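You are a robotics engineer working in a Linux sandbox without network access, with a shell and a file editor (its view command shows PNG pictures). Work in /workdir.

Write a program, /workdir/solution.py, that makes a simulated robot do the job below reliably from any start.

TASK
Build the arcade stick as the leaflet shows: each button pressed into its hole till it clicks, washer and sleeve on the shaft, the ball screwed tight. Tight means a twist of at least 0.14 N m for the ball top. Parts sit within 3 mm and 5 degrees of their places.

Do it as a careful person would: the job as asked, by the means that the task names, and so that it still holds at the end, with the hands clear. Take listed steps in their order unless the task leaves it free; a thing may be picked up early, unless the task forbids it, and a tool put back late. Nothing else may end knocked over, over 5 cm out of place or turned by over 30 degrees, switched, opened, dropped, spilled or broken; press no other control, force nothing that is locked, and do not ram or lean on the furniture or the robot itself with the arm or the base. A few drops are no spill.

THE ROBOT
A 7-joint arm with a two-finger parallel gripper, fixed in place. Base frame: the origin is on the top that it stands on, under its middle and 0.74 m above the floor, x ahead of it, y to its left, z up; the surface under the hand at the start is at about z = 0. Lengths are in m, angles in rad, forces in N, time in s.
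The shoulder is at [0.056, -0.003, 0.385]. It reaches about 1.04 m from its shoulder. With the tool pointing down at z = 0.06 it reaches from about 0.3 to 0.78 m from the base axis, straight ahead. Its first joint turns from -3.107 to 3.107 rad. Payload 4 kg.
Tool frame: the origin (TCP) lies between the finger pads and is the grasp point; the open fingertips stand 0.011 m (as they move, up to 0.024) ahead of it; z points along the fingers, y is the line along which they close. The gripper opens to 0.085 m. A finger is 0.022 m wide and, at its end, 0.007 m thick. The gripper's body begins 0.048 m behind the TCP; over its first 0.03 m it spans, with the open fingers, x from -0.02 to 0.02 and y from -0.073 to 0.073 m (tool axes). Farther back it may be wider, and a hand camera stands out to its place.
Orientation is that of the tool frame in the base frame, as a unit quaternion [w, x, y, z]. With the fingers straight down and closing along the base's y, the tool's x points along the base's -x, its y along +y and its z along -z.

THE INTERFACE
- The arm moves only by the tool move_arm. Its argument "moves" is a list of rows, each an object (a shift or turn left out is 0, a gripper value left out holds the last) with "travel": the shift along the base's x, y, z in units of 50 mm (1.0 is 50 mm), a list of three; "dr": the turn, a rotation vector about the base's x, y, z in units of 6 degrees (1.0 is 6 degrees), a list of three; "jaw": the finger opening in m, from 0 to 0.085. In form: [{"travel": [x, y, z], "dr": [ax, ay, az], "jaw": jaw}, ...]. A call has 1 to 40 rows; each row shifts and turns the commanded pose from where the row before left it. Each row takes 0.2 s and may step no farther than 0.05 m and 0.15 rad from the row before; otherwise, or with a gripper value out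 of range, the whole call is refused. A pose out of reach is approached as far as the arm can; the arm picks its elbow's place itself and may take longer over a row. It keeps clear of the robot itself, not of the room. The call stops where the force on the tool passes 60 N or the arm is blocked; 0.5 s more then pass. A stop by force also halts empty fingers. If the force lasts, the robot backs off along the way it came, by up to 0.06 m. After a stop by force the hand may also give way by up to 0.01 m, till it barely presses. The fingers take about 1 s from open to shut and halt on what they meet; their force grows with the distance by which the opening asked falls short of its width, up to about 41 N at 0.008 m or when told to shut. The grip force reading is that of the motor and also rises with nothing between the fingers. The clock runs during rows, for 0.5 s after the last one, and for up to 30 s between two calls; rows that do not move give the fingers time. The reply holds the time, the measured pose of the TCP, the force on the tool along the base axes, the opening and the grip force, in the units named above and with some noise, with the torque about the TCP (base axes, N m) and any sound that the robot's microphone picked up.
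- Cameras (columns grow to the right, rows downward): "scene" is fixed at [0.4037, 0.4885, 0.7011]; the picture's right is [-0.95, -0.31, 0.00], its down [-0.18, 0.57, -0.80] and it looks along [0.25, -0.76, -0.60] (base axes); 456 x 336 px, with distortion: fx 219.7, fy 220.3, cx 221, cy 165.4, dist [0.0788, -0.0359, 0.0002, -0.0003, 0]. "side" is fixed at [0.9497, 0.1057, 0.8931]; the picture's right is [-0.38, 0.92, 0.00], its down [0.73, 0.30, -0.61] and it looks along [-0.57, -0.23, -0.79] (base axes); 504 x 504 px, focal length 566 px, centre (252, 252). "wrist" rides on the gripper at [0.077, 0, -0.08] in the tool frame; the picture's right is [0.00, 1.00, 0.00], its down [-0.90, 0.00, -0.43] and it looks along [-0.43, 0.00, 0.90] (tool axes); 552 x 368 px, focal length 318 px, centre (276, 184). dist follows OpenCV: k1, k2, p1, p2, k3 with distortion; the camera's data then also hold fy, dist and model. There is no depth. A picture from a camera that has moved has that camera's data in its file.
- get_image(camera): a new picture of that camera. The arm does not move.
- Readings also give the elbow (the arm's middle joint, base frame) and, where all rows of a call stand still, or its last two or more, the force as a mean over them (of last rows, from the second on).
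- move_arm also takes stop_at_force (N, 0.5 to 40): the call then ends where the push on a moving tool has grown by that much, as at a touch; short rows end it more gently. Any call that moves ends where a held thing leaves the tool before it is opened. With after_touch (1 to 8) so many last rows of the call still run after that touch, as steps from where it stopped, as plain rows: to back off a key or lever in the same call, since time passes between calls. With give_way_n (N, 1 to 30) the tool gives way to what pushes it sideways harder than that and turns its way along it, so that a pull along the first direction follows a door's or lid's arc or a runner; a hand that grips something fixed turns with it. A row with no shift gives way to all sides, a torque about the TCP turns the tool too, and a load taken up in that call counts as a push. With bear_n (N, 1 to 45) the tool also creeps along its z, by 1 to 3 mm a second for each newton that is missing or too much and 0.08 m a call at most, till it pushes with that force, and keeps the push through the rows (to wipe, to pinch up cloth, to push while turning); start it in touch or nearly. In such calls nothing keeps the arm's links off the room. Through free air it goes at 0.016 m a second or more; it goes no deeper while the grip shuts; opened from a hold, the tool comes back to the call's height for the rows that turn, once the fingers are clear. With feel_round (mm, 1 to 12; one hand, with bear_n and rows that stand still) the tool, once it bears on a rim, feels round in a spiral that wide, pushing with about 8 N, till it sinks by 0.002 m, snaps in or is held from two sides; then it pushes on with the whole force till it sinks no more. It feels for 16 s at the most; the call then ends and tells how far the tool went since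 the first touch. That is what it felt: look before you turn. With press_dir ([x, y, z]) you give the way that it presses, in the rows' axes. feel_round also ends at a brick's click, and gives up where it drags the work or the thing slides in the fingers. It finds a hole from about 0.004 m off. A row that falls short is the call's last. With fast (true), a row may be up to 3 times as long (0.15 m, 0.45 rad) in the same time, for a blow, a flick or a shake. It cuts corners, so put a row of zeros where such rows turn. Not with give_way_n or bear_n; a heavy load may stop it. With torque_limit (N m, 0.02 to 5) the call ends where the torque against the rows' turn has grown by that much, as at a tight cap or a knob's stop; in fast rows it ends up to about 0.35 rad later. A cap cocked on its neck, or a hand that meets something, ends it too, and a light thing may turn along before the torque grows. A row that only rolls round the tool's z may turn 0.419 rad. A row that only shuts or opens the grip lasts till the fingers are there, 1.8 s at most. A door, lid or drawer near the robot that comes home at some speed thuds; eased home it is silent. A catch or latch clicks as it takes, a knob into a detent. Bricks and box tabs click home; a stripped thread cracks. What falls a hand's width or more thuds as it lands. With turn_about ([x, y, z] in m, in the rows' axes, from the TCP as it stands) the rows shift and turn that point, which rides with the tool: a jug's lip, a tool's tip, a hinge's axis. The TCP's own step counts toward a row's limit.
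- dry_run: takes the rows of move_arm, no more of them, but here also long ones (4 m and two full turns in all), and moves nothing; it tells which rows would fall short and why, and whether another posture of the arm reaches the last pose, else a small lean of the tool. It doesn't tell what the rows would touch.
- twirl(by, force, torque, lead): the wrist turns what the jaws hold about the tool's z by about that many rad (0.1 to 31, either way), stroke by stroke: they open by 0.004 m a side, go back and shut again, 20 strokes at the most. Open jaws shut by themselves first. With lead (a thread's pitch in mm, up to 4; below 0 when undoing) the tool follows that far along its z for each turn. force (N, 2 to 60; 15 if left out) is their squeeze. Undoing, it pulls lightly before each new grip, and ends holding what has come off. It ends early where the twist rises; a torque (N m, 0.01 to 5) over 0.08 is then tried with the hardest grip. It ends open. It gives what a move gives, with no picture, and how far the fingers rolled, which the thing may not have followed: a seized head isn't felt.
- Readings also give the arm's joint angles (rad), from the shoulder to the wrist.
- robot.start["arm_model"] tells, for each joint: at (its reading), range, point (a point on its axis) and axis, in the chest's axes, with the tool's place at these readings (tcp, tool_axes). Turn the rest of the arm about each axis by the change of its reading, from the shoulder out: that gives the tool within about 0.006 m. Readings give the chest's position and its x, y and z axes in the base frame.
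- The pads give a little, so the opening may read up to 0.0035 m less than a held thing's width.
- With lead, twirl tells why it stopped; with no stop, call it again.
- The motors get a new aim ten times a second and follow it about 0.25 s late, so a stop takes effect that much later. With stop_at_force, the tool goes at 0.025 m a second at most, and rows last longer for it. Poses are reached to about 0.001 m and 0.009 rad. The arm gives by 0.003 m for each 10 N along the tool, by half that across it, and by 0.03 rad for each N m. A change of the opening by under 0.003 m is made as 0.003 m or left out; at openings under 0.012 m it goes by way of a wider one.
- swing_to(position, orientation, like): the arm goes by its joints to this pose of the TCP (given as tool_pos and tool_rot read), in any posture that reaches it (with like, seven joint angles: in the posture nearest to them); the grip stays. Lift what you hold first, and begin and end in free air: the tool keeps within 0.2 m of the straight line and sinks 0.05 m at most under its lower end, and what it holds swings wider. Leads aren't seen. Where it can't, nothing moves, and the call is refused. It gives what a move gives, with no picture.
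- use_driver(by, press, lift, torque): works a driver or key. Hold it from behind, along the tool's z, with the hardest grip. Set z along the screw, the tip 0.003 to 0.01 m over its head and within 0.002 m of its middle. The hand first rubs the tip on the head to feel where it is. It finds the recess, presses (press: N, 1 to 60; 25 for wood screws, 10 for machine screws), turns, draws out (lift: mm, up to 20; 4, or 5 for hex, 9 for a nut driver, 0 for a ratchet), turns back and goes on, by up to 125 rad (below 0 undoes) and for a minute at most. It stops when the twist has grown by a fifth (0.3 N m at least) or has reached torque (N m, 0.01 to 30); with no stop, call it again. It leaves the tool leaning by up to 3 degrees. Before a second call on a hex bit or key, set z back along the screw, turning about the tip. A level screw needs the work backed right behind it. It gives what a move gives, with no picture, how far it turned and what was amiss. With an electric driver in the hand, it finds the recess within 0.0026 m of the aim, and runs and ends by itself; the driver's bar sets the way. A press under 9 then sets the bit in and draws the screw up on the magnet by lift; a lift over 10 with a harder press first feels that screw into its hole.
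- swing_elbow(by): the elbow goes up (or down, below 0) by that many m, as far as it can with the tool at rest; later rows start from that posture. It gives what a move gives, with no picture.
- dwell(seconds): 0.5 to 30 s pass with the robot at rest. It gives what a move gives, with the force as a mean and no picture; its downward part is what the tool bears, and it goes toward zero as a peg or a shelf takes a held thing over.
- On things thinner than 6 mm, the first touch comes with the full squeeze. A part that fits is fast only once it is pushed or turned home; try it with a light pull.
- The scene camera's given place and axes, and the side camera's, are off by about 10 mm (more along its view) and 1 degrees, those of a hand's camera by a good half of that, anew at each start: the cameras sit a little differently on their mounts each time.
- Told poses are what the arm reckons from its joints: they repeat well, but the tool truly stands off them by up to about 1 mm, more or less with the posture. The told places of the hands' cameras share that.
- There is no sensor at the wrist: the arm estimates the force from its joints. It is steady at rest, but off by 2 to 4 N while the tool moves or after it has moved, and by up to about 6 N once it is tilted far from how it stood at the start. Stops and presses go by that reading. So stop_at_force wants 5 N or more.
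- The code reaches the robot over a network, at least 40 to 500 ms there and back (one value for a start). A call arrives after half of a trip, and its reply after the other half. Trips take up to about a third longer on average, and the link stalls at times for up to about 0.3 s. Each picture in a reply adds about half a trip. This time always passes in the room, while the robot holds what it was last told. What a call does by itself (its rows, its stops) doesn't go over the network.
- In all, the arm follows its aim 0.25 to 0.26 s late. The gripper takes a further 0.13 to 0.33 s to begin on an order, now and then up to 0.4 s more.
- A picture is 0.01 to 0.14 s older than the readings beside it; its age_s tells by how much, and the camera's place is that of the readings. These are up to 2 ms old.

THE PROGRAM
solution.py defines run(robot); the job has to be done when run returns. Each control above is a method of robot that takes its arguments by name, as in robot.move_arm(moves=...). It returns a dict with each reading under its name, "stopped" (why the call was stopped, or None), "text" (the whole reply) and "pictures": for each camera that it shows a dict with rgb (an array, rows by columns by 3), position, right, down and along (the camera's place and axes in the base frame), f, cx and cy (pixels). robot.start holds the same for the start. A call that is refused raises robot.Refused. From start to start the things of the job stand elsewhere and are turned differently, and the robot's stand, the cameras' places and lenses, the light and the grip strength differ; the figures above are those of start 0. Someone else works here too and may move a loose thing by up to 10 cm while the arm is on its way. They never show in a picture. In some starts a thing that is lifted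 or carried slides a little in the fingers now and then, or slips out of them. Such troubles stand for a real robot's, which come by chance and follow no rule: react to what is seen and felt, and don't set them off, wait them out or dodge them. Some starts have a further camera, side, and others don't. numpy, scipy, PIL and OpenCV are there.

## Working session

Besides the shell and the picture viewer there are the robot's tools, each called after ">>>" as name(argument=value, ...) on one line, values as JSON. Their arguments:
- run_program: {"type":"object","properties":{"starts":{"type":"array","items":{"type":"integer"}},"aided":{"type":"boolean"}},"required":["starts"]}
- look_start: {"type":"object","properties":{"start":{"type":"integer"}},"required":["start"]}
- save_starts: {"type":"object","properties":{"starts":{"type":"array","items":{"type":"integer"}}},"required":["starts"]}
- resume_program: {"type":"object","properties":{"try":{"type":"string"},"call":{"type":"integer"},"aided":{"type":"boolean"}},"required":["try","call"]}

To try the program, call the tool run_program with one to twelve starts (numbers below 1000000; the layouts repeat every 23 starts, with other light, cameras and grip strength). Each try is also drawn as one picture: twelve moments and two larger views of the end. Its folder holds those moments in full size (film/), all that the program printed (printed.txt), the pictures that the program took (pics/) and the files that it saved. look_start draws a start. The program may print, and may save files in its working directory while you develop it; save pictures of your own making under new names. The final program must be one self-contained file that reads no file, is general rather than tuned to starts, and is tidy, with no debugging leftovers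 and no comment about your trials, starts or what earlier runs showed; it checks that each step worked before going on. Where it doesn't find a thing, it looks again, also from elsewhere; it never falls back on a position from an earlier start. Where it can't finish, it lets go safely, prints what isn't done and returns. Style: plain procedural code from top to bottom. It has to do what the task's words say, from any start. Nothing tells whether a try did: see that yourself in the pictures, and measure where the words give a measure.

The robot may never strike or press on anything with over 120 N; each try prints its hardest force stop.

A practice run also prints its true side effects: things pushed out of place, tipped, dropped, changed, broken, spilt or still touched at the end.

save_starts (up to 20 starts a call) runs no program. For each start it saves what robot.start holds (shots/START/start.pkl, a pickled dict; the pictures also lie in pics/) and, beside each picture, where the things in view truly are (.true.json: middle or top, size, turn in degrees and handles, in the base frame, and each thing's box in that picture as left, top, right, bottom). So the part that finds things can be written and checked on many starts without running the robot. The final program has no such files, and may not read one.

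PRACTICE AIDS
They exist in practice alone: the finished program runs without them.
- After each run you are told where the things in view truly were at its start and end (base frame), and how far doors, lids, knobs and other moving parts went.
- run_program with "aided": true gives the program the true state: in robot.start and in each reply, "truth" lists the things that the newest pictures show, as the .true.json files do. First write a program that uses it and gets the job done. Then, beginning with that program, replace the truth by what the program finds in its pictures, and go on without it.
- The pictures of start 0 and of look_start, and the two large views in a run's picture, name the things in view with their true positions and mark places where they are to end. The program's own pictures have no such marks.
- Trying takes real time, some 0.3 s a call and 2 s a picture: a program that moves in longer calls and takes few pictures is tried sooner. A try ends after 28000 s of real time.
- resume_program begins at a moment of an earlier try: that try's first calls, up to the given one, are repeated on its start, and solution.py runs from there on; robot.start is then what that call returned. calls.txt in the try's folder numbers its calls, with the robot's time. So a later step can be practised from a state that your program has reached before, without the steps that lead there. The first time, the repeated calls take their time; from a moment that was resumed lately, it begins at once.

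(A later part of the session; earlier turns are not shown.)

```bash
cd /workdir && ls && ls runs 2>/dev/null | tail -20; wc -l src/*.py
```

```text
__pycache__
dev
pics
runs
shots
solution.py
src
start0
view
016_start13
017_start11
017_start15
017_start17
017_start8
017_start9
018_start0
018_start18
018_start19
018_start21
018_start22
018_start8
019_start1
019_start18
019_start2
019_start20
020_start1
020_start18
020_start2
020_start20
   67 src/00_head.py
   85 src/10_geom.py
   80 src/20_motion.py
  111 src/30_view.py
  119 src/40_case.py
  326 src/50_parts.py
  163 src/60_space.py
  115 src/70_search.py
  314 src/80_handle.py
  220 src/90_build.py
 1600 total
```

```bash
cd /workdir && cat src/00_head.py src/10_geom.py src/20_motion.py src/30_view.py
```

```text
"""Builds the arcade stick in the leaflet's order: buttons, washer, sleeve, ball.

Everything is found with the wrist camera. Lengths are in m, angles in rad.
"""
from types import SimpleNamespace

import cv2
import numpy as np
from scipy import ndimage
from scipy.spatial.transform import Rotation

UP = np.array([0.0, 0.0, 1.0])
LEVEL = np.eye(3)[:2]

# The arm and its hand camera.
SHOULDER = np.array([0.06, 0.0, 0.3847])
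UPPER_ARM, FOREARM, HAND = 0.4207, 0.3144, 0.3095
CAMERA_AT = np.array([0.077, 0.0, -0.08])
CAMERA_TILT = 0.44
HAND_BALLS = np.array(  # x, y, z and radius in the tool frame
    [[0, y, -0.068, 0.025] for y in (-0.052, -0.026, 0, 0.026, 0.052)]
    + [[0, y, -0.105, 0.04] for y in (-0.025, 0.025)]
    + [[0.085, 0, -0.09, 0.026], [0.075, 0, -0.115, 0.028], [-0.04, 0, -0.105, 0.028]]
    + [[0.05, y, -0.155, 0.03] for y in (-0.025, 0.025)]
    + [[0, 0, z, 0.05] for z in (-0.15, -0.19, -0.23, -0.27)])
STAND = [[-0.05, 0.045, 0, 0.165, 0.18, 0, 0.1], [0.06, 0, 0, 0, 0, 0.06, 0.44],
         [-0.055, 0.185, 0, 0, 0, 0.04, 1.0]]

# The case in its own axes, as the leaflet shows it from above.
CASE_HALF = np.array([0.145, 0.1])
PANEL_Z, SHAFT_TOP_Z = 0.056, 0.094
SEAT_Z = {"button": 0.036, "small": 0.036, "washer": 0.056, "sleeve": 0.059, "ball": 0.084}
SHAFT = np.array([-0.088, -0.004])
STEPS = [("small", "white", -0.016, 0.066),
         ("button", "red", -0.016, 0.008), ("button", "yellow", 0.024, 0.024),
         ("button", "green", 0.064, 0.024), ("button", "blue", 0.104, 0.018),
         ("button", "blue", -0.016, -0.036), ("button", "green", 0.024, -0.020),
         ("button", "yellow", 0.064, -0.020), ("button", "red", 0.104, -0.026),
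         ("washer", "black", *SHAFT), ("sleeve", "red", *SHAFT), ("ball", "red", *SHAFT)]
HOLE_XY = np.array([step[2:] for step in STEPS[:9]])

# The parts as stacked cylinders (radius, from, to, measured from the foot), and their bores.
BUTTON = np.array([(0.012, 0.0, 0.0003), (0.0147, 0.004, 0.02), (0.0165, 0.02, 0.023),
                   (0.0154, 0.0237, 0.024), (0.012, 0.024, 0.027)])
SHAPES = {"button": BUTTON,
          "small": BUTTON - [0.003, 0, 0],
          "washer": [(0.020, 0.0, 0.003)],
          "sleeve": [(0.0067, 0.0, 0.0245)],
          "ball": [(0.0175, 0.0, 0.0323)]}
BORE = {"washer": 0.0055, "sleeve": 0.005}
MIDDLE = {"button": 0.02, "small": 0.02, "washer": 0.0015, "sleeve": 0.01225, "ball": 0.0148}
RADIUS = {kind: max(piece[0] for piece in shape) for kind, shape in SHAPES.items()}
PLAIN = ("white", "black")
HEIGHT = {"button": 0.0286, "small": 0.0286, "washer": 0.003, "sleeve": 0.0245, "ball": 0.0323}
WASHER_REST_Z = 0.014
BALL_TORQUE = 0.35
NUDGES = 0.0007 * np.array([[0, 0], [-2, 0], [2, 0], [-1, 2], [-1, -2], [1, 2], [1, -2], [-4, 0], [4, 0]])
LOW_LEANS = (-0.66, 1.0)  # how far the hand can lean with its fingertips on the table
EASY_SKEW = {"button": 0.45, "small": 0.45, "washer": 1.0, "sleeve": 0.65, "ball": 0.07}
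RIGHTS_ITSELF = {"button": 0.35, "small": 0.3, "washer": 0.8, "sleeve": 0.12, "ball": 0.15}
GRIP_DEPTH = {"button": 0.0055, "small": 0.0055, "washer": 0.008, "sleeve": 0.004, "ball": 0.012}

# The map of free space: its half width, its cells and the heights of its layers.
MAP_HALF, MAP_STEP = 0.66, 0.003
LEVELS = np.arange(0.0, 0.291, 0.01)
CRUISE_Z = 0.37
GUARDED = {"pace": 0.005, "stop_at_force": 12}


# ---------------------------------------------------------------- geometry

def unit(v):
    return v / np.maximum(np.linalg.norm(v, axis=-1, keepdims=True), 1e-12)


def wrap(angle):
    return (angle + np.pi) % (2 * np.pi) - np.pi


def turn(vector):
    return Rotation.from_rotvec(vector).as_matrix()


def heading(angle):
    return np.stack([np.cos(angle), np.sin(angle), np.zeros_like(angle)], -1)


def bearing(point):
    """The direction in which a point lies from the shoulder."""
    return np.arctan2(point[1] - SHOULDER[1], point[0] - SHOULDER[0])


def flat_distance(a, b):
    return np.linalg.norm(np.asarray(a)[..., :2] - np.asarray(b)[..., :2], axis=-1)


def tool_axes(yaw, lean=0.0):
    """Fingers down, the camera on the side of yaw, the fingertips leant toward that side."""
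    return turn(UP * yaw) @ turn([0, -lean, 0]) @ np.diag([1.0, -1.0, -1.0])


def on_case(case, xy, z=PANEL_Z):
    """Points of the case (whose pose is x, y, yaw) in the base frame."""
    xy = np.asarray(xy, float)
    flat = xy @ turn(UP * case[2])[:2, :2].T + case[:2]
    return np.concatenate([flat, np.full(xy.shape[:-1] + (1,), z)], -1)


def posture(position, axes, most_roll=2.85):
    """Joint angles with the elbow up for a tool pose, or None if it is out of reach."""
    wrist = position - HAND * axes[:, 2] - SHOULDER
    reach = np.linalg.norm(wrist)
    if not 0.26 < reach < 0.731:
        return None
    q1 = np.arctan2(wrist[1], wrist[0])
    q4 = np.arccos((reach ** 2 - UPPER_ARM ** 2 - FOREARM ** 2) / (2 * UPPER_ARM * FOREARM))
    q2 = (np.arctan2(np.hypot(wrist[0], wrist[1]), wrist[2])
          - np.arctan2(FOREARM * np.sin(q4), UPPER_ARM + FOREARM * np.cos(q4)))
    rest = (turn(UP * q1) @ turn([0, q2 + q4, 0])).T @ axes @ np.diag([-1.0, -1.0, 1.0])
    q5 = -np.arctan2(rest[1, 2], rest[0, 2])
    if abs(q5) > 2.4:
        q5 = wrap(q5 + np.pi)
    rest = turn(UP * q5) @ rest
    q6 = np.arctan2(rest[0, 2], rest[2, 2])
    q7 = -np.arctan2(rest[1, 0], rest[1, 1])
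    if abs(q1) > 2.9 or abs(q6) > 1.95 or abs(q7) > most_roll:
        return None
    return np.array([q1, q2, 0.0, q4, q5, q6, q7])


def pose_at(joints):
    """The tool's position and axes at these joint angles."""
    upper = Rotation.from_euler("ZYZ", joints[:3] * [1, 1, -1]).as_matrix()
    fore = upper @ Rotation.from_euler("YZ", joints[3:5] * [1, -1]).as_matrix()
    hand = fore @ Rotation.from_euler("YZ", joints[5:] * [1, -1]).as_matrix()
    position = SHOULDER + UPPER_ARM * upper[:, 2] + FOREARM * fore[:, 2] + HAND * hand[:, 2]
    return position, hand @ np.diag([-1.0, -1.0, 1.0])


def fingertip(opening):
    """How far the fingertips stand ahead of the TCP; they advance as the fingers close."""
    return np.sqrt(0.0575 ** 2 - (opening / 2 - 0.0055) ** 2) - 0.033


def finger_profile(opening):
    """Cross-sections of a finger as rows of tool z, inner y, outer y and half width in x."""
    tip, inner = fingertip(opening), opening / 2
    return np.array([[tip, inner, inner + 0.008, 0.011],
                     [tip - 0.018, inner, inner + 0.014, 0.011],
                     [tip - 0.032, inner, inner + 0.021, 0.014],
                     [tip - 0.046, inner, inner + 0.032, 0.019],
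                     [-0.065, inner, max(inner + 0.032, 0.066), 0.02]])


# ---------------------------------------------------------------- motion

def tool_pose(job):
    w, x, y, z = job.reading["tool_rot"]
    return np.array(job.reading["tool_pos"]), Rotation.from_quat([x, y, z, w]).as_matrix()


def slide(job, position, axes=None, pace=0.04, jaw=None, **options):
    """Moves the aim of the tool along a straight line, pace m to a row; True if it got there."""
    axes = job.aim_axes if axes is None else axes
    shift = position - job.aim
    spin = Rotation.from_matrix(axes @ job.aim_axes.T).as_rotvec()
    count = int(np.ceil(max(np.linalg.norm(shift) / pace, np.linalg.norm(spin) / 0.12, 1)))
    count = min(count, 40)
    rows = [{"travel": (shift / count / 0.05).tolist(), "dr": (np.degrees(spin) / count / 6).tolist()}
            for _ in range(count)]
    if jaw is not None:
        rows[0]["jaw"] = float(jaw)
    job.reading = job.robot.move_arm(moves=rows, **options)
    if job.reading["stopped"] or "out of reach" in job.reading["text"]:
        job.aim, job.aim_axes = tool_pose(job)
        return False
    job.aim, job.aim_axes = np.array(position, float), axes
    return True


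def swing(job, joints):
    """Goes by the joints to this posture; True if it got there."""
    position, axes = pose_at(joints)
    x, y, z, w = Rotation.from_matrix(axes).as_quat().tolist()
    try:
        job.reading = job.robot.swing_to(position=position.tolist(), orientation=[w, x, y, z],
                                         like=joints.tolist())
    except job.robot.Refused:
        return False
    arrived = not job.reading["stopped"]
    job.aim, job.aim_axes = (position, axes) if arrived else tool_pose(job)
    return arrived


def set_jaw(job, opening):
    job.reading = job.robot.move_arm(moves=[{"jaw": float(opening)}, {}])


def rise_to(job, z):
    """Lifts the tool to this height, unless it is higher already."""
    if job.aim[2] < z - 0.002:
        slide(job, raised(job.aim, job.aim_axes, z))


def lower(job, depth, force, pace=0.005):
    """Goes down by depth or until something pushes back; True if nothing did."""
    return slide(job, job.aim - UP * depth, pace=pace, stop_at_force=force)


def raised(position, axes, z):
    """The position at least z high, drawn in or pushed out till the arm stands easily."""
    position = np.append(position[:2], max(position[2], z))
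    wrist = position - HAND * axes[:, 2]
    out, up = flat_distance(wrist, SHOULDER), wrist[2] - SHOULDER[2]
    least = np.sqrt(max(FOREARM ** 2 - (up - UPPER_ARM) ** 2, 0.261 ** 2 - up ** 2, 0))
    return position + heading(bearing(wrist)) * (np.clip(out, least, np.sqrt(0.73 ** 2 - up ** 2)) - out)


def travel(job, position, axes, **descent):
    """Goes up, over and down to a pose; a part is carried no higher than it has to be."""
    low = job.held or flat_distance(position, job.aim) < 0.05
    for z in (0.0, 0.13, 0.17, 0.22, 0.29, CRUISE_Z)[0 if low else 3:]:
        start, end = (posture(raised(*pose, z), pose[1], np.pi)
                      for pose in ((job.aim, job.aim_axes), (position, axes)))
        if end is not None and (z == CRUISE_Z or path_is_clear(job, start, end)):
            rise_to(job, z)
            start = np.array(job.reading["joint angles"])
            if z == CRUISE_Z or path_is_clear(job, start, end):
                legs = np.linspace(start, end, int(np.abs(end - start)[:6].max() / 0.9) + 2)[1:]
                return (all(swing(job, joints) for joints in legs)
                        and (np.linalg.norm(position - job.aim) < 0.001 or slide(job, position, **descent)))
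    return False


# ---------------------------------------------------------------- pictures

def look(job):
    """A wrist picture with its camera's place and a mask of what the fingers leave in view."""
    picture = job.robot.get_image(camera="wrist")["pictures"]["wrist"]
    told = np.array([picture["right"], picture["down"], picture["along"]], float).T
    position, axes = tool_pose(job)
    job.offsets.append(picture["position"] - position - axes @ CAMERA_AT)  # from the tool's reckoning
    view = SimpleNamespace(
        rgb=cv2.GaussianBlur(np.float32(picture["rgb"]), (0, 0), 0.7),
        told_eye=picture["position"] - np.median(job.offsets, 0),
        told_axes=Rotation.from_matrix(told).as_matrix(),
        f=picture["f"], centre=np.array([picture["cx"], picture["cy"]]) - 0.5)
    mount_camera(view, job.mount)
    view.clear = finger_free_mask(job, view, 0.001 if job.mount.any() else 0.008)
    read_colours(job, view)
    return view


def mount_camera(view, mount):
    """Corrects a view for the way the camera truly sits: a shift and a turn in its own axes."""
    view.eye = view.told_eye + view.told_axes @ mount[:3]
    view.axes = view.told_axes @ turn(mount[3:])


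def finger_free_mask(job, view, margin):
    position, axes = tool_pose(job)
    profile = finger_profile(job.reading["gripper_width"])
    profile += np.array([1, -1, 2, 1]) * margin
    mask = np.ones(view.rgb.shape[:2], np.uint8)
    for side in (-1, 1):
        for i in range(len(profile) - 1):
            corners = np.array([[sx * half, side * y, z] for z, inner, outer, half in profile[i:i + 2]
                                for y in (inner, outer) for sx in (-1, 1)])
            fill_hull(mask, project(view, position + corners @ axes.T), 0)
    return mask


def square(side):
    return np.ones((side, side), np.uint8)


def fill_hull(mask, pixels, value):
    cv2.fillConvexPoly(mask, cv2.convexHull(np.int32(np.round(pixels.clip(-9999, 9999)))), value)


def project(view, points):
    local = (points - view.eye) @ view.axes
    return view.f * local[..., :2] / np.maximum(local[..., 2:], 1e-3) + view.centre


def ray(view, pixels):
    flat = (np.asarray(pixels, float) - view.centre) / view.f
    return unit(np.concatenate([flat, np.ones(flat.shape[:-1] + (1,))], -1) @ view.axes.T)


def at_height(view, pixels, z):
    """Where the rays through these pixels come down to the height z."""
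    way = ray(view, pixels)
    return view.eye + way * (z - view.eye[2]) / np.minimum(way[..., 2:], -1e-3)


def sample(image, pixels, mode=cv2.INTER_LINEAR):
    """The image's values at a list or a table of pixels; zero outside it."""
    table = np.float32(pixels if pixels.ndim == 3 else pixels[None]).clip(-9, 9999)
    values = cv2.remap(image, table, None, mode)
    return values if pixels.ndim == 3 else values[0]


def in_view(view, pixels):
    return sample(view.clear, pixels, cv2.INTER_NEAREST) > 0


def ground_grid(centre, half, step):
    """A square table of points at z = 0, indexed by x and y."""
    side = np.arange(-half, half + step / 2, step)
    x, y = np.meshgrid(side + centre[0], side + centre[1], indexing="ij")
    return np.stack([x, y, np.zeros_like(x)], -1)


def image_normals(view, points, tangents):
    """The pixels of a model's edge points and the directions across those edges."""
    pixels = project(view, points)
    along = unit(project(view, points + 1e-4 * tangents) - pixels)
    return pixels, np.stack([-along[:, 1], along[:, 0]], -1)


def strongest(response, offsets):
    """For each row, the offset and height of its highest peak, near ones preferred."""
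    middle = response[:, 1:-1]
    peaks = (middle >= response[:, :-2]) & (middle > response[:, 2:])
    nearness = 1 - 0.5 * (offsets[1:-1] / offsets[-1]) ** 2
    best = np.argmax(middle * peaks * nearness, 1)
    rows = np.arange(len(response))
    low, top, high = (response[rows, best + k] for k in range(3))
    between = np.clip(0.5 * (low - high) / np.minimum(low - 2 * top + high, -1e-6), -0.5, 0.5)
    return offsets[best + 1] + between * (offsets[1] - offsets[0]), top * peaks[rows, best]


def robust_step(misfit, x, prior, spread, scale):
    """Gauss-Newton on misfits in pixels, those beyond scale played down, with a prior on x."""
    base = misfit(x)
    slope = np.stack([(misfit(x + d) - base) / 1e-6 for d in np.eye(len(x)) * 1e-6], 1)
    step = np.zeros(len(x))
    for _ in range(4):
        weight = 1 / (1 + ((base + slope @ step) / scale) ** 2)
        step = np.linalg.solve(slope.T @ (slope * weight[:, None]) + np.diag(spread ** -2.0),
                               (prior - x) / spread ** 2 - slope.T @ (weight * base))
    return x + step
```

```bash
cd /workdir && cat src/40_case.py src/50_parts.py
```

```text
# ---------------------------------------------------------------- the case

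def panel_marks(job):
    """The edges on the panel that no part covers yet.

    Rows of x, y, the edge's direction (dark to its left) and 1 for a thin line.
    """
    circles = [(HOLE_XY[i], RADIUS[STEPS[i][0]] - 0.0015, 0) for i in range(job.done, len(HOLE_XY))]
    circles.append((SHAFT, 0.037, 1))
    marks = []
    for centre, radius, thin in circles:
        for angle in np.linspace(0, 2 * np.pi, int(radius / 0.0005), endpoint=False):
            marks.append([*(centre + radius * heading(angle)[:2]), angle + np.pi / 2, thin])
    for side, (out, half) in enumerate([(0.141, 0.09), (0.096, 0.135)] * 2):
        angle = side * np.pi / 2
        for along in np.arange(-half, half, 0.006):
            point = out * heading(angle) + along * heading(angle + np.pi / 2)
            marks.append([*point[:2], angle - np.pi / 2, 0])
    return np.array(marks)


def match_marks(view, case, marks, reach):
    """Looks for each mark within reach pixels.

    Gives the marks found, their pixels and normals, and how many were in view.
    """
    pixels, normals = image_normals(view, on_case(case, marks[:, :2], case[3]),
                                    heading(marks[:, 2] + case[2]))
    offsets = np.arange(-reach - 1, reach + 1.01, 0.5)
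    strips = pixels[:, None] + normals[:, None] * offsets[:, None]
    shown = in_view(view, strips).all(1)
    grey = sample(view.rgb.mean(2), strips, cv2.INTER_CUBIC)
    grey /= grey.max(1, keepdims=True) + 12
    rise = np.gradient(grey, 0.5, axis=1)
    line_width = 0.001 * view.f / np.linalg.norm(on_case(case, SHAFT) - view.eye)
    trough = ndimage.gaussian_filter1d(np.gradient(rise, 0.5, axis=1), line_width) * max(line_width, 1)
    response = np.where(marks[:, 3:] > 0, trough, rise)
    shift, height = strongest(response, offsets)
    found = shown & (height > 0.04)
    return marks[found], (pixels + normals * shift[:, None])[found], normals[found], shown.sum()


def marks_misfit(view, case, match):
    marks, pixels, normals, _ = match
    return ((project(view, on_case(case, marks[:, :2], case[3])) - pixels) * normals).sum(1)


def fit_case(job, view, guess):
    """Refines the case's x, y, yaw and panel height in one view; None unless the marks agree."""
    marks, case = panel_marks(job), np.array(guess, float)
    for reach in (7, 5, 3, 2, 1.5):
        match = match_marks(view, case, marks, reach)
        if len(match[0]) < 18:
            return None
        case = robust_step(lambda x: marks_misfit(view, x, match), case, guess,
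                           np.array([0.02, 0.02, 0.05, 0.002 if job.mount.any() else 0.01]), reach / 4)
    agree = (np.abs(marks_misfit(view, case, match)) < max(0.6, 0.0004 * view.f / (view.eye[2] - PANEL_Z))).sum()
    return case if agree > max(18, 0.55 * match[3]) else None


def find_case(job, view):
    """Searches a view for the pattern of holes, filled or not; gives the case's pose or None."""
    step = 0.0025
    grid = ground_grid(at_height(view, view.centre, PANEL_Z), 0.6, step) + UP * PANEL_Z
    pixels = project(view, grid)
    pale = np.log(sample(view.rgb.min(2), pixels) + 15)
    inside = cv2.GaussianBlur(pale, (0, 0), 0.005 / step)
    around = [np.roll(pale, np.int32(np.round(0.02 / step * heading(angle)[:2])), (0, 1))
              for angle in np.arange(8) * np.pi / 4]
    spots = np.clip(np.sort(around, 0)[1] - inside, 0, 0.5) * in_view(view, pixels)
    spots = cv2.GaussianBlur(spots, (0, 0), 1.2)
    peaks = np.argwhere((spots == ndimage.maximum_filter(spots, 7)) & (spots > 0.15))
    if not len(peaks):
        return None
    peaks = peaks[np.argsort(-spots[tuple(peaks.T)])[:40]]
    guesses = []
    for yaw in np.arange(-np.pi, np.pi, 0.025):
        pattern = on_case(np.array([0, 0, yaw]), np.vstack([HOLE_XY, SHAFT]))[:, :2] / step
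        middles = (peaks[:, None] - pattern[None, 1:9]).reshape(-1, 2)
        scores = sample(spots, (middles[:, None] + pattern)[..., ::-1]).sum(1)
        guesses.append((scores.max(), *(grid[0, 0, :2] + step * middles[scores.argmax()]), yaw))
    for score, x, y, yaw in sorted(guesses, reverse=True)[:4]:
        case = fit_case(job, view, np.array([x, y, yaw, PANEL_Z])) if score > 1.8 else None
        if case is not None:
            return case
    return None


def calibrate(job, sightings):
    """Finds how the camera sits from (view, case pose) pairs; False if the case moved between."""
    marks = panel_marks(job)
    matches = [(view, match_marks(view, case, marks, 1.5)) for view, case in sightings]

    def misfits(x):
        for view, _ in matches:
            mount_camera(view, x[:6])
        return [marks_misfit(view, np.append(x[6:], PANEL_Z), match) for view, match in matches]

    prior = np.concatenate([np.zeros(6), sightings[-1][1][:3]])
    spread = np.array([0.005, 0.005, 0.01] + [0.01] * 3 + [1.0] * 3)
    x = prior
    for scale in (20, 5, 2, 1):
        x = robust_step(lambda x: np.concatenate(misfits(x)), x, prior, spread, scale)
    if max(np.median(np.abs(misfit)) for misfit in misfits(x)) > 0.8:
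        return False
    job.mount, job.case = x[:6], np.append(x[6:], PANEL_Z)
    return True


def track_case(job, view):
    """Brings the case's pose up to date; False if this view doesn't show it well enough."""
    case = fit_case(job, view, np.append(job.case[:3], PANEL_Z))
    if case is None:
        case = find_case(job, view)
    if case is not None:
        job.case = case
    return case is not None


# ---------------------------------------------------------------- seeing the parts

def read_colours(job, view):
    """Adds to a view its local contrast, where it shows the table and where each part's colour."""
    rgb = view.rgb * np.float32(job.gain)
    red, green, blue = cv2.split(rgb)
    high = np.maximum(np.maximum(red, green), blue) + 4
    vivid = (high - 4 - np.minimum(np.minimum(red, green), blue)) / high
    view.relief = rgb / (cv2.GaussianBlur(high, (0, 0), 5)[..., None] + 8)
    hue = cv2.cvtColor(rgb, cv2.COLOR_RGB2HSV)[..., 0]
    wood = np.uint8((hue > 18) & (hue < 62) & (vivid > 0.24)) & view.clear
    _, labels, stats, _ = cv2.connectedComponentsWithStats(cv2.morphologyEx(wood, cv2.MORPH_OPEN, square(3)))
    areas = np.append(0, stats[1:, cv2.CC_STAT_AREA])
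    view.table = np.uint8(areas > max(0.15 * areas.max(), 4000))[labels]
    window = int(0.045 * view.f / max(view.eye[2], 0.1))
    bright = high / cv2.dilate(high, square(window))
    nearby = (2 * window, 2 * window)
    wood_vivid = cv2.blur(vivid * view.table, nearby) / (cv2.blur(np.float32(view.table), nearby) + 0.02)
    leads = {"white": np.minimum(np.maximum(0.2, 0.55 * wood_vivid) - vivid, (bright - 0.35) / 2),
             "black": np.minimum(np.maximum(0.3, 0.7 * wood_vivid) - vivid, (0.6 - bright) / 2),
             "red": (red - np.maximum(green, blue)) / high - 0.42,
             "yellow": (np.minimum(red, green) - blue) / high - 0.46,
             "green": (green - np.maximum(red, blue)) / high - 0.2,
             "blue": (blue - np.maximum(red, green)) / high - 0.2}
    view.tint = {colour: np.clip(0.5 + lead / 0.16, 0, 1) for colour, lead in leads.items()}


def meets(shape, points, ways):
    """Whether rays, given in a part's own axes, run through that part."""
    hit = np.zeros(points.shape[:-1], bool)
    x, y, z, dx, dy, dz = *np.moveaxis(points, -1, 0), *np.moveaxis(ways, -1, 0)
    nearest = -(x * dx + y * dy) / (dx * dx + dy * dy + 1e-9)
    for radius, low, high in shape:
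        ends = (low + 1e-4 - z) / (dz + 1e-9), (high - 1e-4 - z) / (dz + 1e-9)
        t = np.clip(nearest, np.maximum(np.minimum(*ends), 0), np.maximum(*ends))
        hit |= (t > 0) & ((x + t * dx) ** 2 + (y + t * dy) ** 2 < (radius - 1e-4) ** 2)
    return hit


def outline(kind, centres, axes, eye):
    """The edges of a part at several poses as seen from eye.

    Gives their points, outward normals, and lengths on the silhouette and inside it.
    The ball's inner ring is where it must be smooth, unlike a button.
    """
    ring = heading(np.arange(24) * np.pi / 12)
    if kind == "ball":
        axes = unit(eye - centres)
    side = unit(np.cross(axes, eye - centres + [1e-5, 2e-5, 0]))
    frames = np.stack([np.cross(side, axes), side, axes], 1)
    if kind == "ball":
        normals = np.vstack([ring, ring]) @ frames
        outer = np.repeat([[1.0, 0.0]], len(ring), 1)
        return centres[:, None] + RADIUS[kind] * (0.7 + 0.3 * outer.T) * normals, normals, outer, 1 - outer
    shape = np.array(SHAPES[kind]) - [0, MIDDLE[kind], MIDDLE[kind]]
    eyes = np.einsum("hij,hj->hi", frames, eye - centres)[:, None]
    every = np.ones((len(centres), 1, 1))
    points, tangents, outward = [], [], []
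    for radius, low, high in list(shape) + ([[BORE[kind], *shape[0, 1:]]] if kind in BORE else []):
        for z, facing in ((low, -UP), (high, UP)):
            points.append(every * (radius * ring + UP * z))
            tangents.append(every * np.cross(UP, ring) * radius * np.pi / 12)
            outward.append(every * (ring + facing))
        levels = np.arange(low + 0.0015, high, 0.004)[:, None] * UP
        for sign in (-1, 1):
            limb = heading(sign * np.arccos(np.minimum(radius / (eyes[..., 0] + 1e-4), 1)))
            points.append(radius * limb + levels)
            tangents.append(every * (0.004 * UP + 0 * levels))
            outward.append(limb + 0 * levels)
    points, tangents, outward = (np.float32(np.hstack(rows)) for rows in (points, tangents, outward))
    ways = unit(np.float32(eyes) - points)
    across = np.cross(tangents, ways)
    lengths = np.linalg.norm(across, axis=-1) * ~meets(shape, points, ways)
    normals = unit(across) * np.sign((across * outward).sum(-1, keepdims=True))
    inner = meets(shape, points, -ways)
    return centres[:, None] + points @ frames, normals @ frames, lengths * ~inner, lengths * inner


def likeness(view, part, centres, axes, slack):
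    """How well a view shows a part at each pose, from 0 to about 1, give or take slack m."""
    points, normals, outer, inner = outline(part.kind, centres, axes, view.eye)
    pixels = project(view, points)
    across = unit(project(view, points + 1e-4 * normals) - pixels)
    across *= max(1.2, slack * view.f / np.linalg.norm(centres[0] - view.eye))
    inside, outside, tint = pixels - across, pixels + across, view.tint[part.colour]
    shown = in_view(view, pixels + 1.5 * across)
    if abs(centres[0, 2] - PANEL_Z - 0.004) < 0.008:  # what is sunk in a hole doesn't show
        shown &= points[..., 2] > PANEL_Z - 0.003
    contrast = np.linalg.norm(sample(view.relief, inside) - sample(view.relief, outside), axis=-1)
    edge = contrast / (contrast + 0.15)
    match = (edge + sample(tint, inside) * (1 - 0.8 * sample(tint, outside))) / 2
    detail = 0.7 * (0.38 - edge if part.kind == "ball" else edge - 0.28)
    least = 0.4 * outer.sum(1) + 1e-9, 0.4 * np.maximum(outer.sum(1), inner.sum(1)) + 1e-9
    return sum((value * length * shown).sum(1) / np.maximum((length * shown).sum(1), floor)
               for value, length, floor in zip((match, detail), (outer, inner), least))


def fit_part(views, part, shifts, tilts=()):
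    """The part at the pose near its own that suits the views best, with a score.

    shifts and tilts are the directions, and about how far, its centre and its axis may be off.
    """
    basis = np.array([[*shift, 0, 0, 0] for shift in shifts] + [[0, 0, 0, *tilt] for tilt in tilts])
    count = len(basis)
    noise = np.random.default_rng(0).normal(size=(4 + 2 * count, 20 * count, count))
    best, spread = np.zeros(count), np.eye(count)
    for draw in noise:
        trials = np.vstack([best, best + draw @ spread.T])
        poses = np.concatenate([part.centre, part.axis]) + trials @ basis
        slack = 0.6 * poses[:, :3].std(0).max()
        scores = np.mean([likeness(view, part, poses[:, :3], unit(poses[:, 3:]), slack)
                          for view in views], 0)
        chosen = trials[np.argsort(0.003 * (trials ** 2).sum(1) - scores)[:4 * count]]
        scatter = (chosen - best).T @ (chosen - best) / len(chosen)
        best, spread = chosen.mean(0), np.linalg.cholesky(0.7 * scatter + 0.1 * spread @ spread.T)
    pose = np.concatenate([part.centre, part.axis]) + best @ basis
    centre, axis = pose[:3], unit(pose[3:])
    score = np.mean([likeness(view, part, centre[None], axis[None], 0) for view in views])
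    return new_part(part.kind, part.colour, centre, axis, score)


def scan_for(views, part):
    """Tries a part at all places nearby, since glare and shade mislead on a colourless one."""
    centres = ground_grid(part.centre, 0.015, 0.0015).reshape(-1, 3) + UP * part.centre[2]
    scores = sum(likeness(view, part, centres, np.tile(part.axis, (len(centres), 1)), 0.001) for view in views)
    return new_part(part.kind, part.colour, centres[scores.argmax()], part.axis)


def new_part(kind, colour, centre, axis=UP, score=0.0):
    return SimpleNamespace(kind=kind, colour=colour, centre=centre, axis=axis, score=score, examined=False)


def white_balance(job, views):
    """Sets the colour gains so that the panel looks neutral."""
    spots = on_case(job.case, [[x, y] for x in np.arange(-0.12, 0.13, 0.02) for y in (-0.085, -0.07, 0.088)])
    colours = np.vstack([sample(view.rgb, project(view, spots))[in_view(view, project(view, spots))]
                         for view in views])
    colours = colours[(colours.max(1) < 245) & (colours.min(1) > 50)]
    if len(colours):
        job.gain = np.median(colours.mean(1, keepdims=True) / colours, 0)


def floor_under(job, point):
    """The height of what carries a thing at this place: the panel or the table."""
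    local = (point[:2] - job.case[:2]) @ turn(UP * job.case[2])[:2, :2]
    return PANEL_Z if (np.abs(local) < CASE_HALF).all() else 0.0


def cover(mask, view, part, scale):
    """Blanks a part's outline, enlarged by scale, in a mask."""
    edge = outline(part.kind, part.centre[None], part.axis[None], view.eye)[0][0]
    fill_hull(mask, project(view, part.centre + scale * (edge - part.centre)), 0)


def seated(job, step):
    """The part of one of the leaflet's steps as it sits when it is home."""
    kind, colour, *place = STEPS[step]
    return new_part(kind, colour, on_case(job.case, place, SEAT_Z[kind] + MIDDLE[kind]))


def kinds_left(job, colour):
    """The kinds of part of this colour that are still loose, the largest first."""
    return sorted({step[0] for step in STEPS[job.done:] if step[1] == colour}, key=RADIUS.get, reverse=True)


def loose_tint(job, view, colour):
    """Where a view shows this colour, but for the holes and the parts that are home."""
    tint = view.tint[colour].copy()
    for step in range(len(STEPS)):
        part = seated(job, step)
        if (step < job.done and part.colour == colour) or (colour == "black" and step < len(HOLE_XY)):
            cover(tint, view, part, 1.15)
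    return tint


def blobs(job, view, colour):
    """Places in a view where a patch of this colour has about the size of a part."""
    found, step = [], 0.002
    out = flat_distance(ground_grid([0, 0], 0.036, step), [0, 0])
    circle = heading(np.arange(24) * np.pi / 12)
    loose = loose_tint(job, view, colour)
    floors = [(0.0, view.table, at_height(view, view.centre, 0), min(1.3 * view.eye[2], 0.6))]
    if colour != "white":
        floors.append((PANEL_Z, view.tint["white"], job.case, 0.18))
    for floor, ground, middle, half in floors:
        grid = ground_grid(middle, half, step) + UP * (floor + 0.017)
        pixels = project(view, grid)
        shown = np.float32(in_view(view, pixels))
        tint = sample(loose, pixels) * shown
        for radius in map(RADIUS.get, kinds_left(job, colour)):
            disc, ring = (np.float32(mask / mask.sum()) for mask in
                          (out < radius, np.abs(out - radius - 0.011) < 0.004))
            fill = cv2.filter2D(tint, -1, disc) / np.maximum(cv2.filter2D(shown, -1, disc), 0.8)
            lead = fill - 1.5 * cv2.filter2D(tint, -1, ring)
            peaks = (lead > 0.35) & (lead == cv2.dilate(lead, square(13)))
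            for centre in grid[peaks]:
                around = project(view, centre + circle * (radius + (0.026 if colour == "black" else 0.01)))
                if (floor_under(job, centre) == floor and sample(ground, around).mean() > 0.3
                        and all(flat_distance(centre, other) > 0.02 for other in found)):
                    found.append(centre)
    return found


def resting_poses(kind):
    """The ways a part can lie on something level: the height of its centre, and its axis."""
    poses = [(MIDDLE[kind], UP)]
    if kind in ("button", "small"):
        poses.append((HEIGHT[kind] - MIDDLE[kind], -UP))
        poses += [(RADIUS[kind], unit(way + rise * UP))
                  for rise in (0.12, -0.53) for way in heading(np.arange(6) * np.pi / 3)]
    elif kind == "sleeve":
        poses += [(RADIUS[kind], way) for way in heading(np.arange(3) * np.pi / 3)]
    elif kind == "washer":
        poses.insert(0, (WASHER_REST_Z + MIDDLE[kind], UP))
    return poses


def spot_parts(job, views):
    """All loose parts that these views show, each fitted as standing upright."""
    parts = []
    for colour in sorted({step[1] for step in STEPS[job.done:]}):
        tried = []
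        uprights = [(kind, height) for kind in kinds_left(job, colour)
                    for height, axis in resting_poses(kind) if axis is UP]
        for centre in [centre for view in views for centre in blobs(job, view, colour)]:
            if any(flat_distance(centre, other) < 0.009 for other in tried):
                continue
            tried.append(centre)
            fits = []
            for kind, height in uprights:
                part = new_part(kind, colour, np.append(centre[:2], floor_under(job, centre) + height))
                showing = [view for view in views if in_view(view, project(view, part.centre[None]))[0]]
                showing.sort(key=lambda view: -likeness(view, part, part.centre[None], UP[None], 0.004)[0])
                if showing and colour in PLAIN:
                    fits.append(fit_part(showing[:3], scan_for(showing[:3], part), 0.001 * LEVEL))
                elif showing:
                    fits.append(fit_part(showing[:3], part, 0.003 * LEVEL))
            parts += sorted(fits, key=lambda part: part.score)[-1:]
    kept = []
    for part in sorted(parts, key=lambda part: -part.score):
        plain = part.colour in PLAIN
        alone = all(flat_distance(part.centre, other.centre) > (0.035 if plain and other.kind == "washer" else 0.02)
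                    for other in kept)
        if alone and part.score > (0.7 if plain else 0.55) - 0.22 * (part.colour == job.fallen):
            kept.append(part)
    return kept


def find_rest(views, washer):
    """The pose (x, y, direction of its long side) of the rest under the washer, or None."""
    edges = [[side * 0.03, y, 0.003, side, 0] for side in (-1, 1) for y in np.linspace(-0.022, 0.022, 12)]
    edges += [[x * flip, side * 0.024, 0.003, 0, side] for side in (-1, 1) for flip in (-1, 1)
              for x in np.linspace(0.016, 0.028, 4)]
    edges = np.array(edges)
    middles = ground_grid(washer.centre, 0.006, 0.001).reshape(-1, 1, 3)
    best = (0.45, None)
    for yaw in np.arange(0, np.pi, 0.03):
        points = middles + edges[:, :3] @ turn(UP * yaw).T
        across = 0.001 * edges[:, 3:] @ turn(UP * yaw)[:, :2].T
        contrast = np.hstack([np.linalg.norm(sample(view.relief, project(view, points + across))
                                             - sample(view.relief, project(view, points - across)), axis=-1)
                              for view in views])
        scores = (contrast / (contrast + 0.15)).mean(1)
        if scores.max() > best[0]:
            best = scores.max(), np.append(middles[scores.argmax(), 0, :2], yaw)
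    return best[1]


def smoothness(view, ball):
    """Above zero for a true ball, below it where dark lines cross it, as round a button's plunger."""
    radius = RADIUS["ball"] * view.f / np.linalg.norm(ball.centre - view.eye)
    spokes = heading(np.arange(24) * np.pi / 12)[:, None, :2] * np.linspace(0.25, 0.85, 13)[:, None]
    red = sample(view.rgb, project(view, ball.centre) + radius * spokes)[..., 0] + 5
    dips = (np.minimum(red[:, :-4], red[:, 4:]) / red[:, 2:-2] - 1).max(1)
    return min(0.08 - 2 * np.percentile(dips, 78), 0.03)


def examine(job, view, part):
    """Tells from a close view what a part of this colour truly is and how it lies."""
    pixel, floor = project(view, part.centre), floor_under(job, part.centre)
    guesses, fallen = [], part.colour == job.fallen
    for kind in kinds_left(job, part.colour):
        for seat in [seated(job, step) for step in range(job.done, len(STEPS)) if STEPS[step][0] == kind]:
            if flat_distance(at_height(view, pixel, seat.centre[2]), seat.centre) < 0.012:
                guesses.append((0.08, kind, seat.centre + 0.001 * UP, UP, 0.0005))
        for rank, (height, axis) in enumerate(resting_poses(kind)):
            doubt = 0 if rank == 0 else 0.04 if fallen else 0.1
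            guesses.append((-doubt, kind, at_height(view, pixel, floor + height), axis, 0.004))
    fits = []
    for bonus, kind, centre, axis, play in sorted(guesses, key=lambda guess: -guess[0]):
        if bonus < 0 and max(merit for merit, _ in fits) > 0.85:
            break
        spins = [0.4 * np.cross(UP, axis)] if abs(axis[2]) < 0.9 else []
        fit = new_part(kind, part.colour, centre, axis)
        if part.colour in PLAIN and bonus <= 0 and not spins:
            fit, play = scan_for([view], fit), 0.001
        fit = fit_part([view], fit, play * LEVEL, spins)
        fit.score = max(fit.score, fit_part([view], fit, [*0.0007 * LEVEL, 0.002 * ray(view, pixel)]).score)
        bonus *= bonus < 0 or flat_distance(fit.centre, centre) < 0.002
        fits.append((fit.score + bonus + (smoothness(view, fit) if kind == "ball" else 0), fit))
    fits.sort(key=lambda fit: -fit[0])
    if fallen and 0.45 < fits[0][0] < 0.75:  # it may be leaning on something
        for fit in [fit for _, fit in fits if fit.kind != "ball"][:3]:
            across = unit(np.cross(fit.axis, ray(view, pixel)))
            fit = fit_part([view], fit, [*0.002 * LEVEL, 0.006 * ray(view, pixel)],
                           [0.3 * across, 0.3 * np.cross(across, fit.axis)])
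            fits.append((fit.score - 0.12 - (fit.centre[2] < floor), fit))
    return max(fits, key=lambda fit: fit[0])[1]


def find_bore(view, ball):
    """The direction in which the ball's threaded hole faces, or None if the view doesn't show it."""
    count = np.arange(4000)
    rise = 1 - (count + 0.5) / 2000
    ways = heading(2.39996 * count) * np.sqrt(1 - rise[:, None] ** 2) + UP * rise[:, None]
    ways = ways[ways @ unit(view.eye - ball.centre) > 0.5]
    side = unit(np.cross(ways, UP))
    ring = heading(np.arange(12) * np.pi / 6) @ np.stack([side, np.cross(ways, side), ways], 1)
    inside, outside = (project(view, ball.centre + MIDDLE["ball"] * ways[:, None] + radius * ring)
                       for radius in (0.002, 0.0055))
    red = view.rgb[..., 0].copy()
    ratio = (sample(red, inside).mean(1) + 5) / (sample(red, outside).min(1) + 5) + ~in_view(view, outside).all(1)
    print("bore", ratio.min().round(2), ways[ratio.argmin()].round(2))  #D
    return ways[ratio.argmin()] if ratio.min() < 0.7 else None
```

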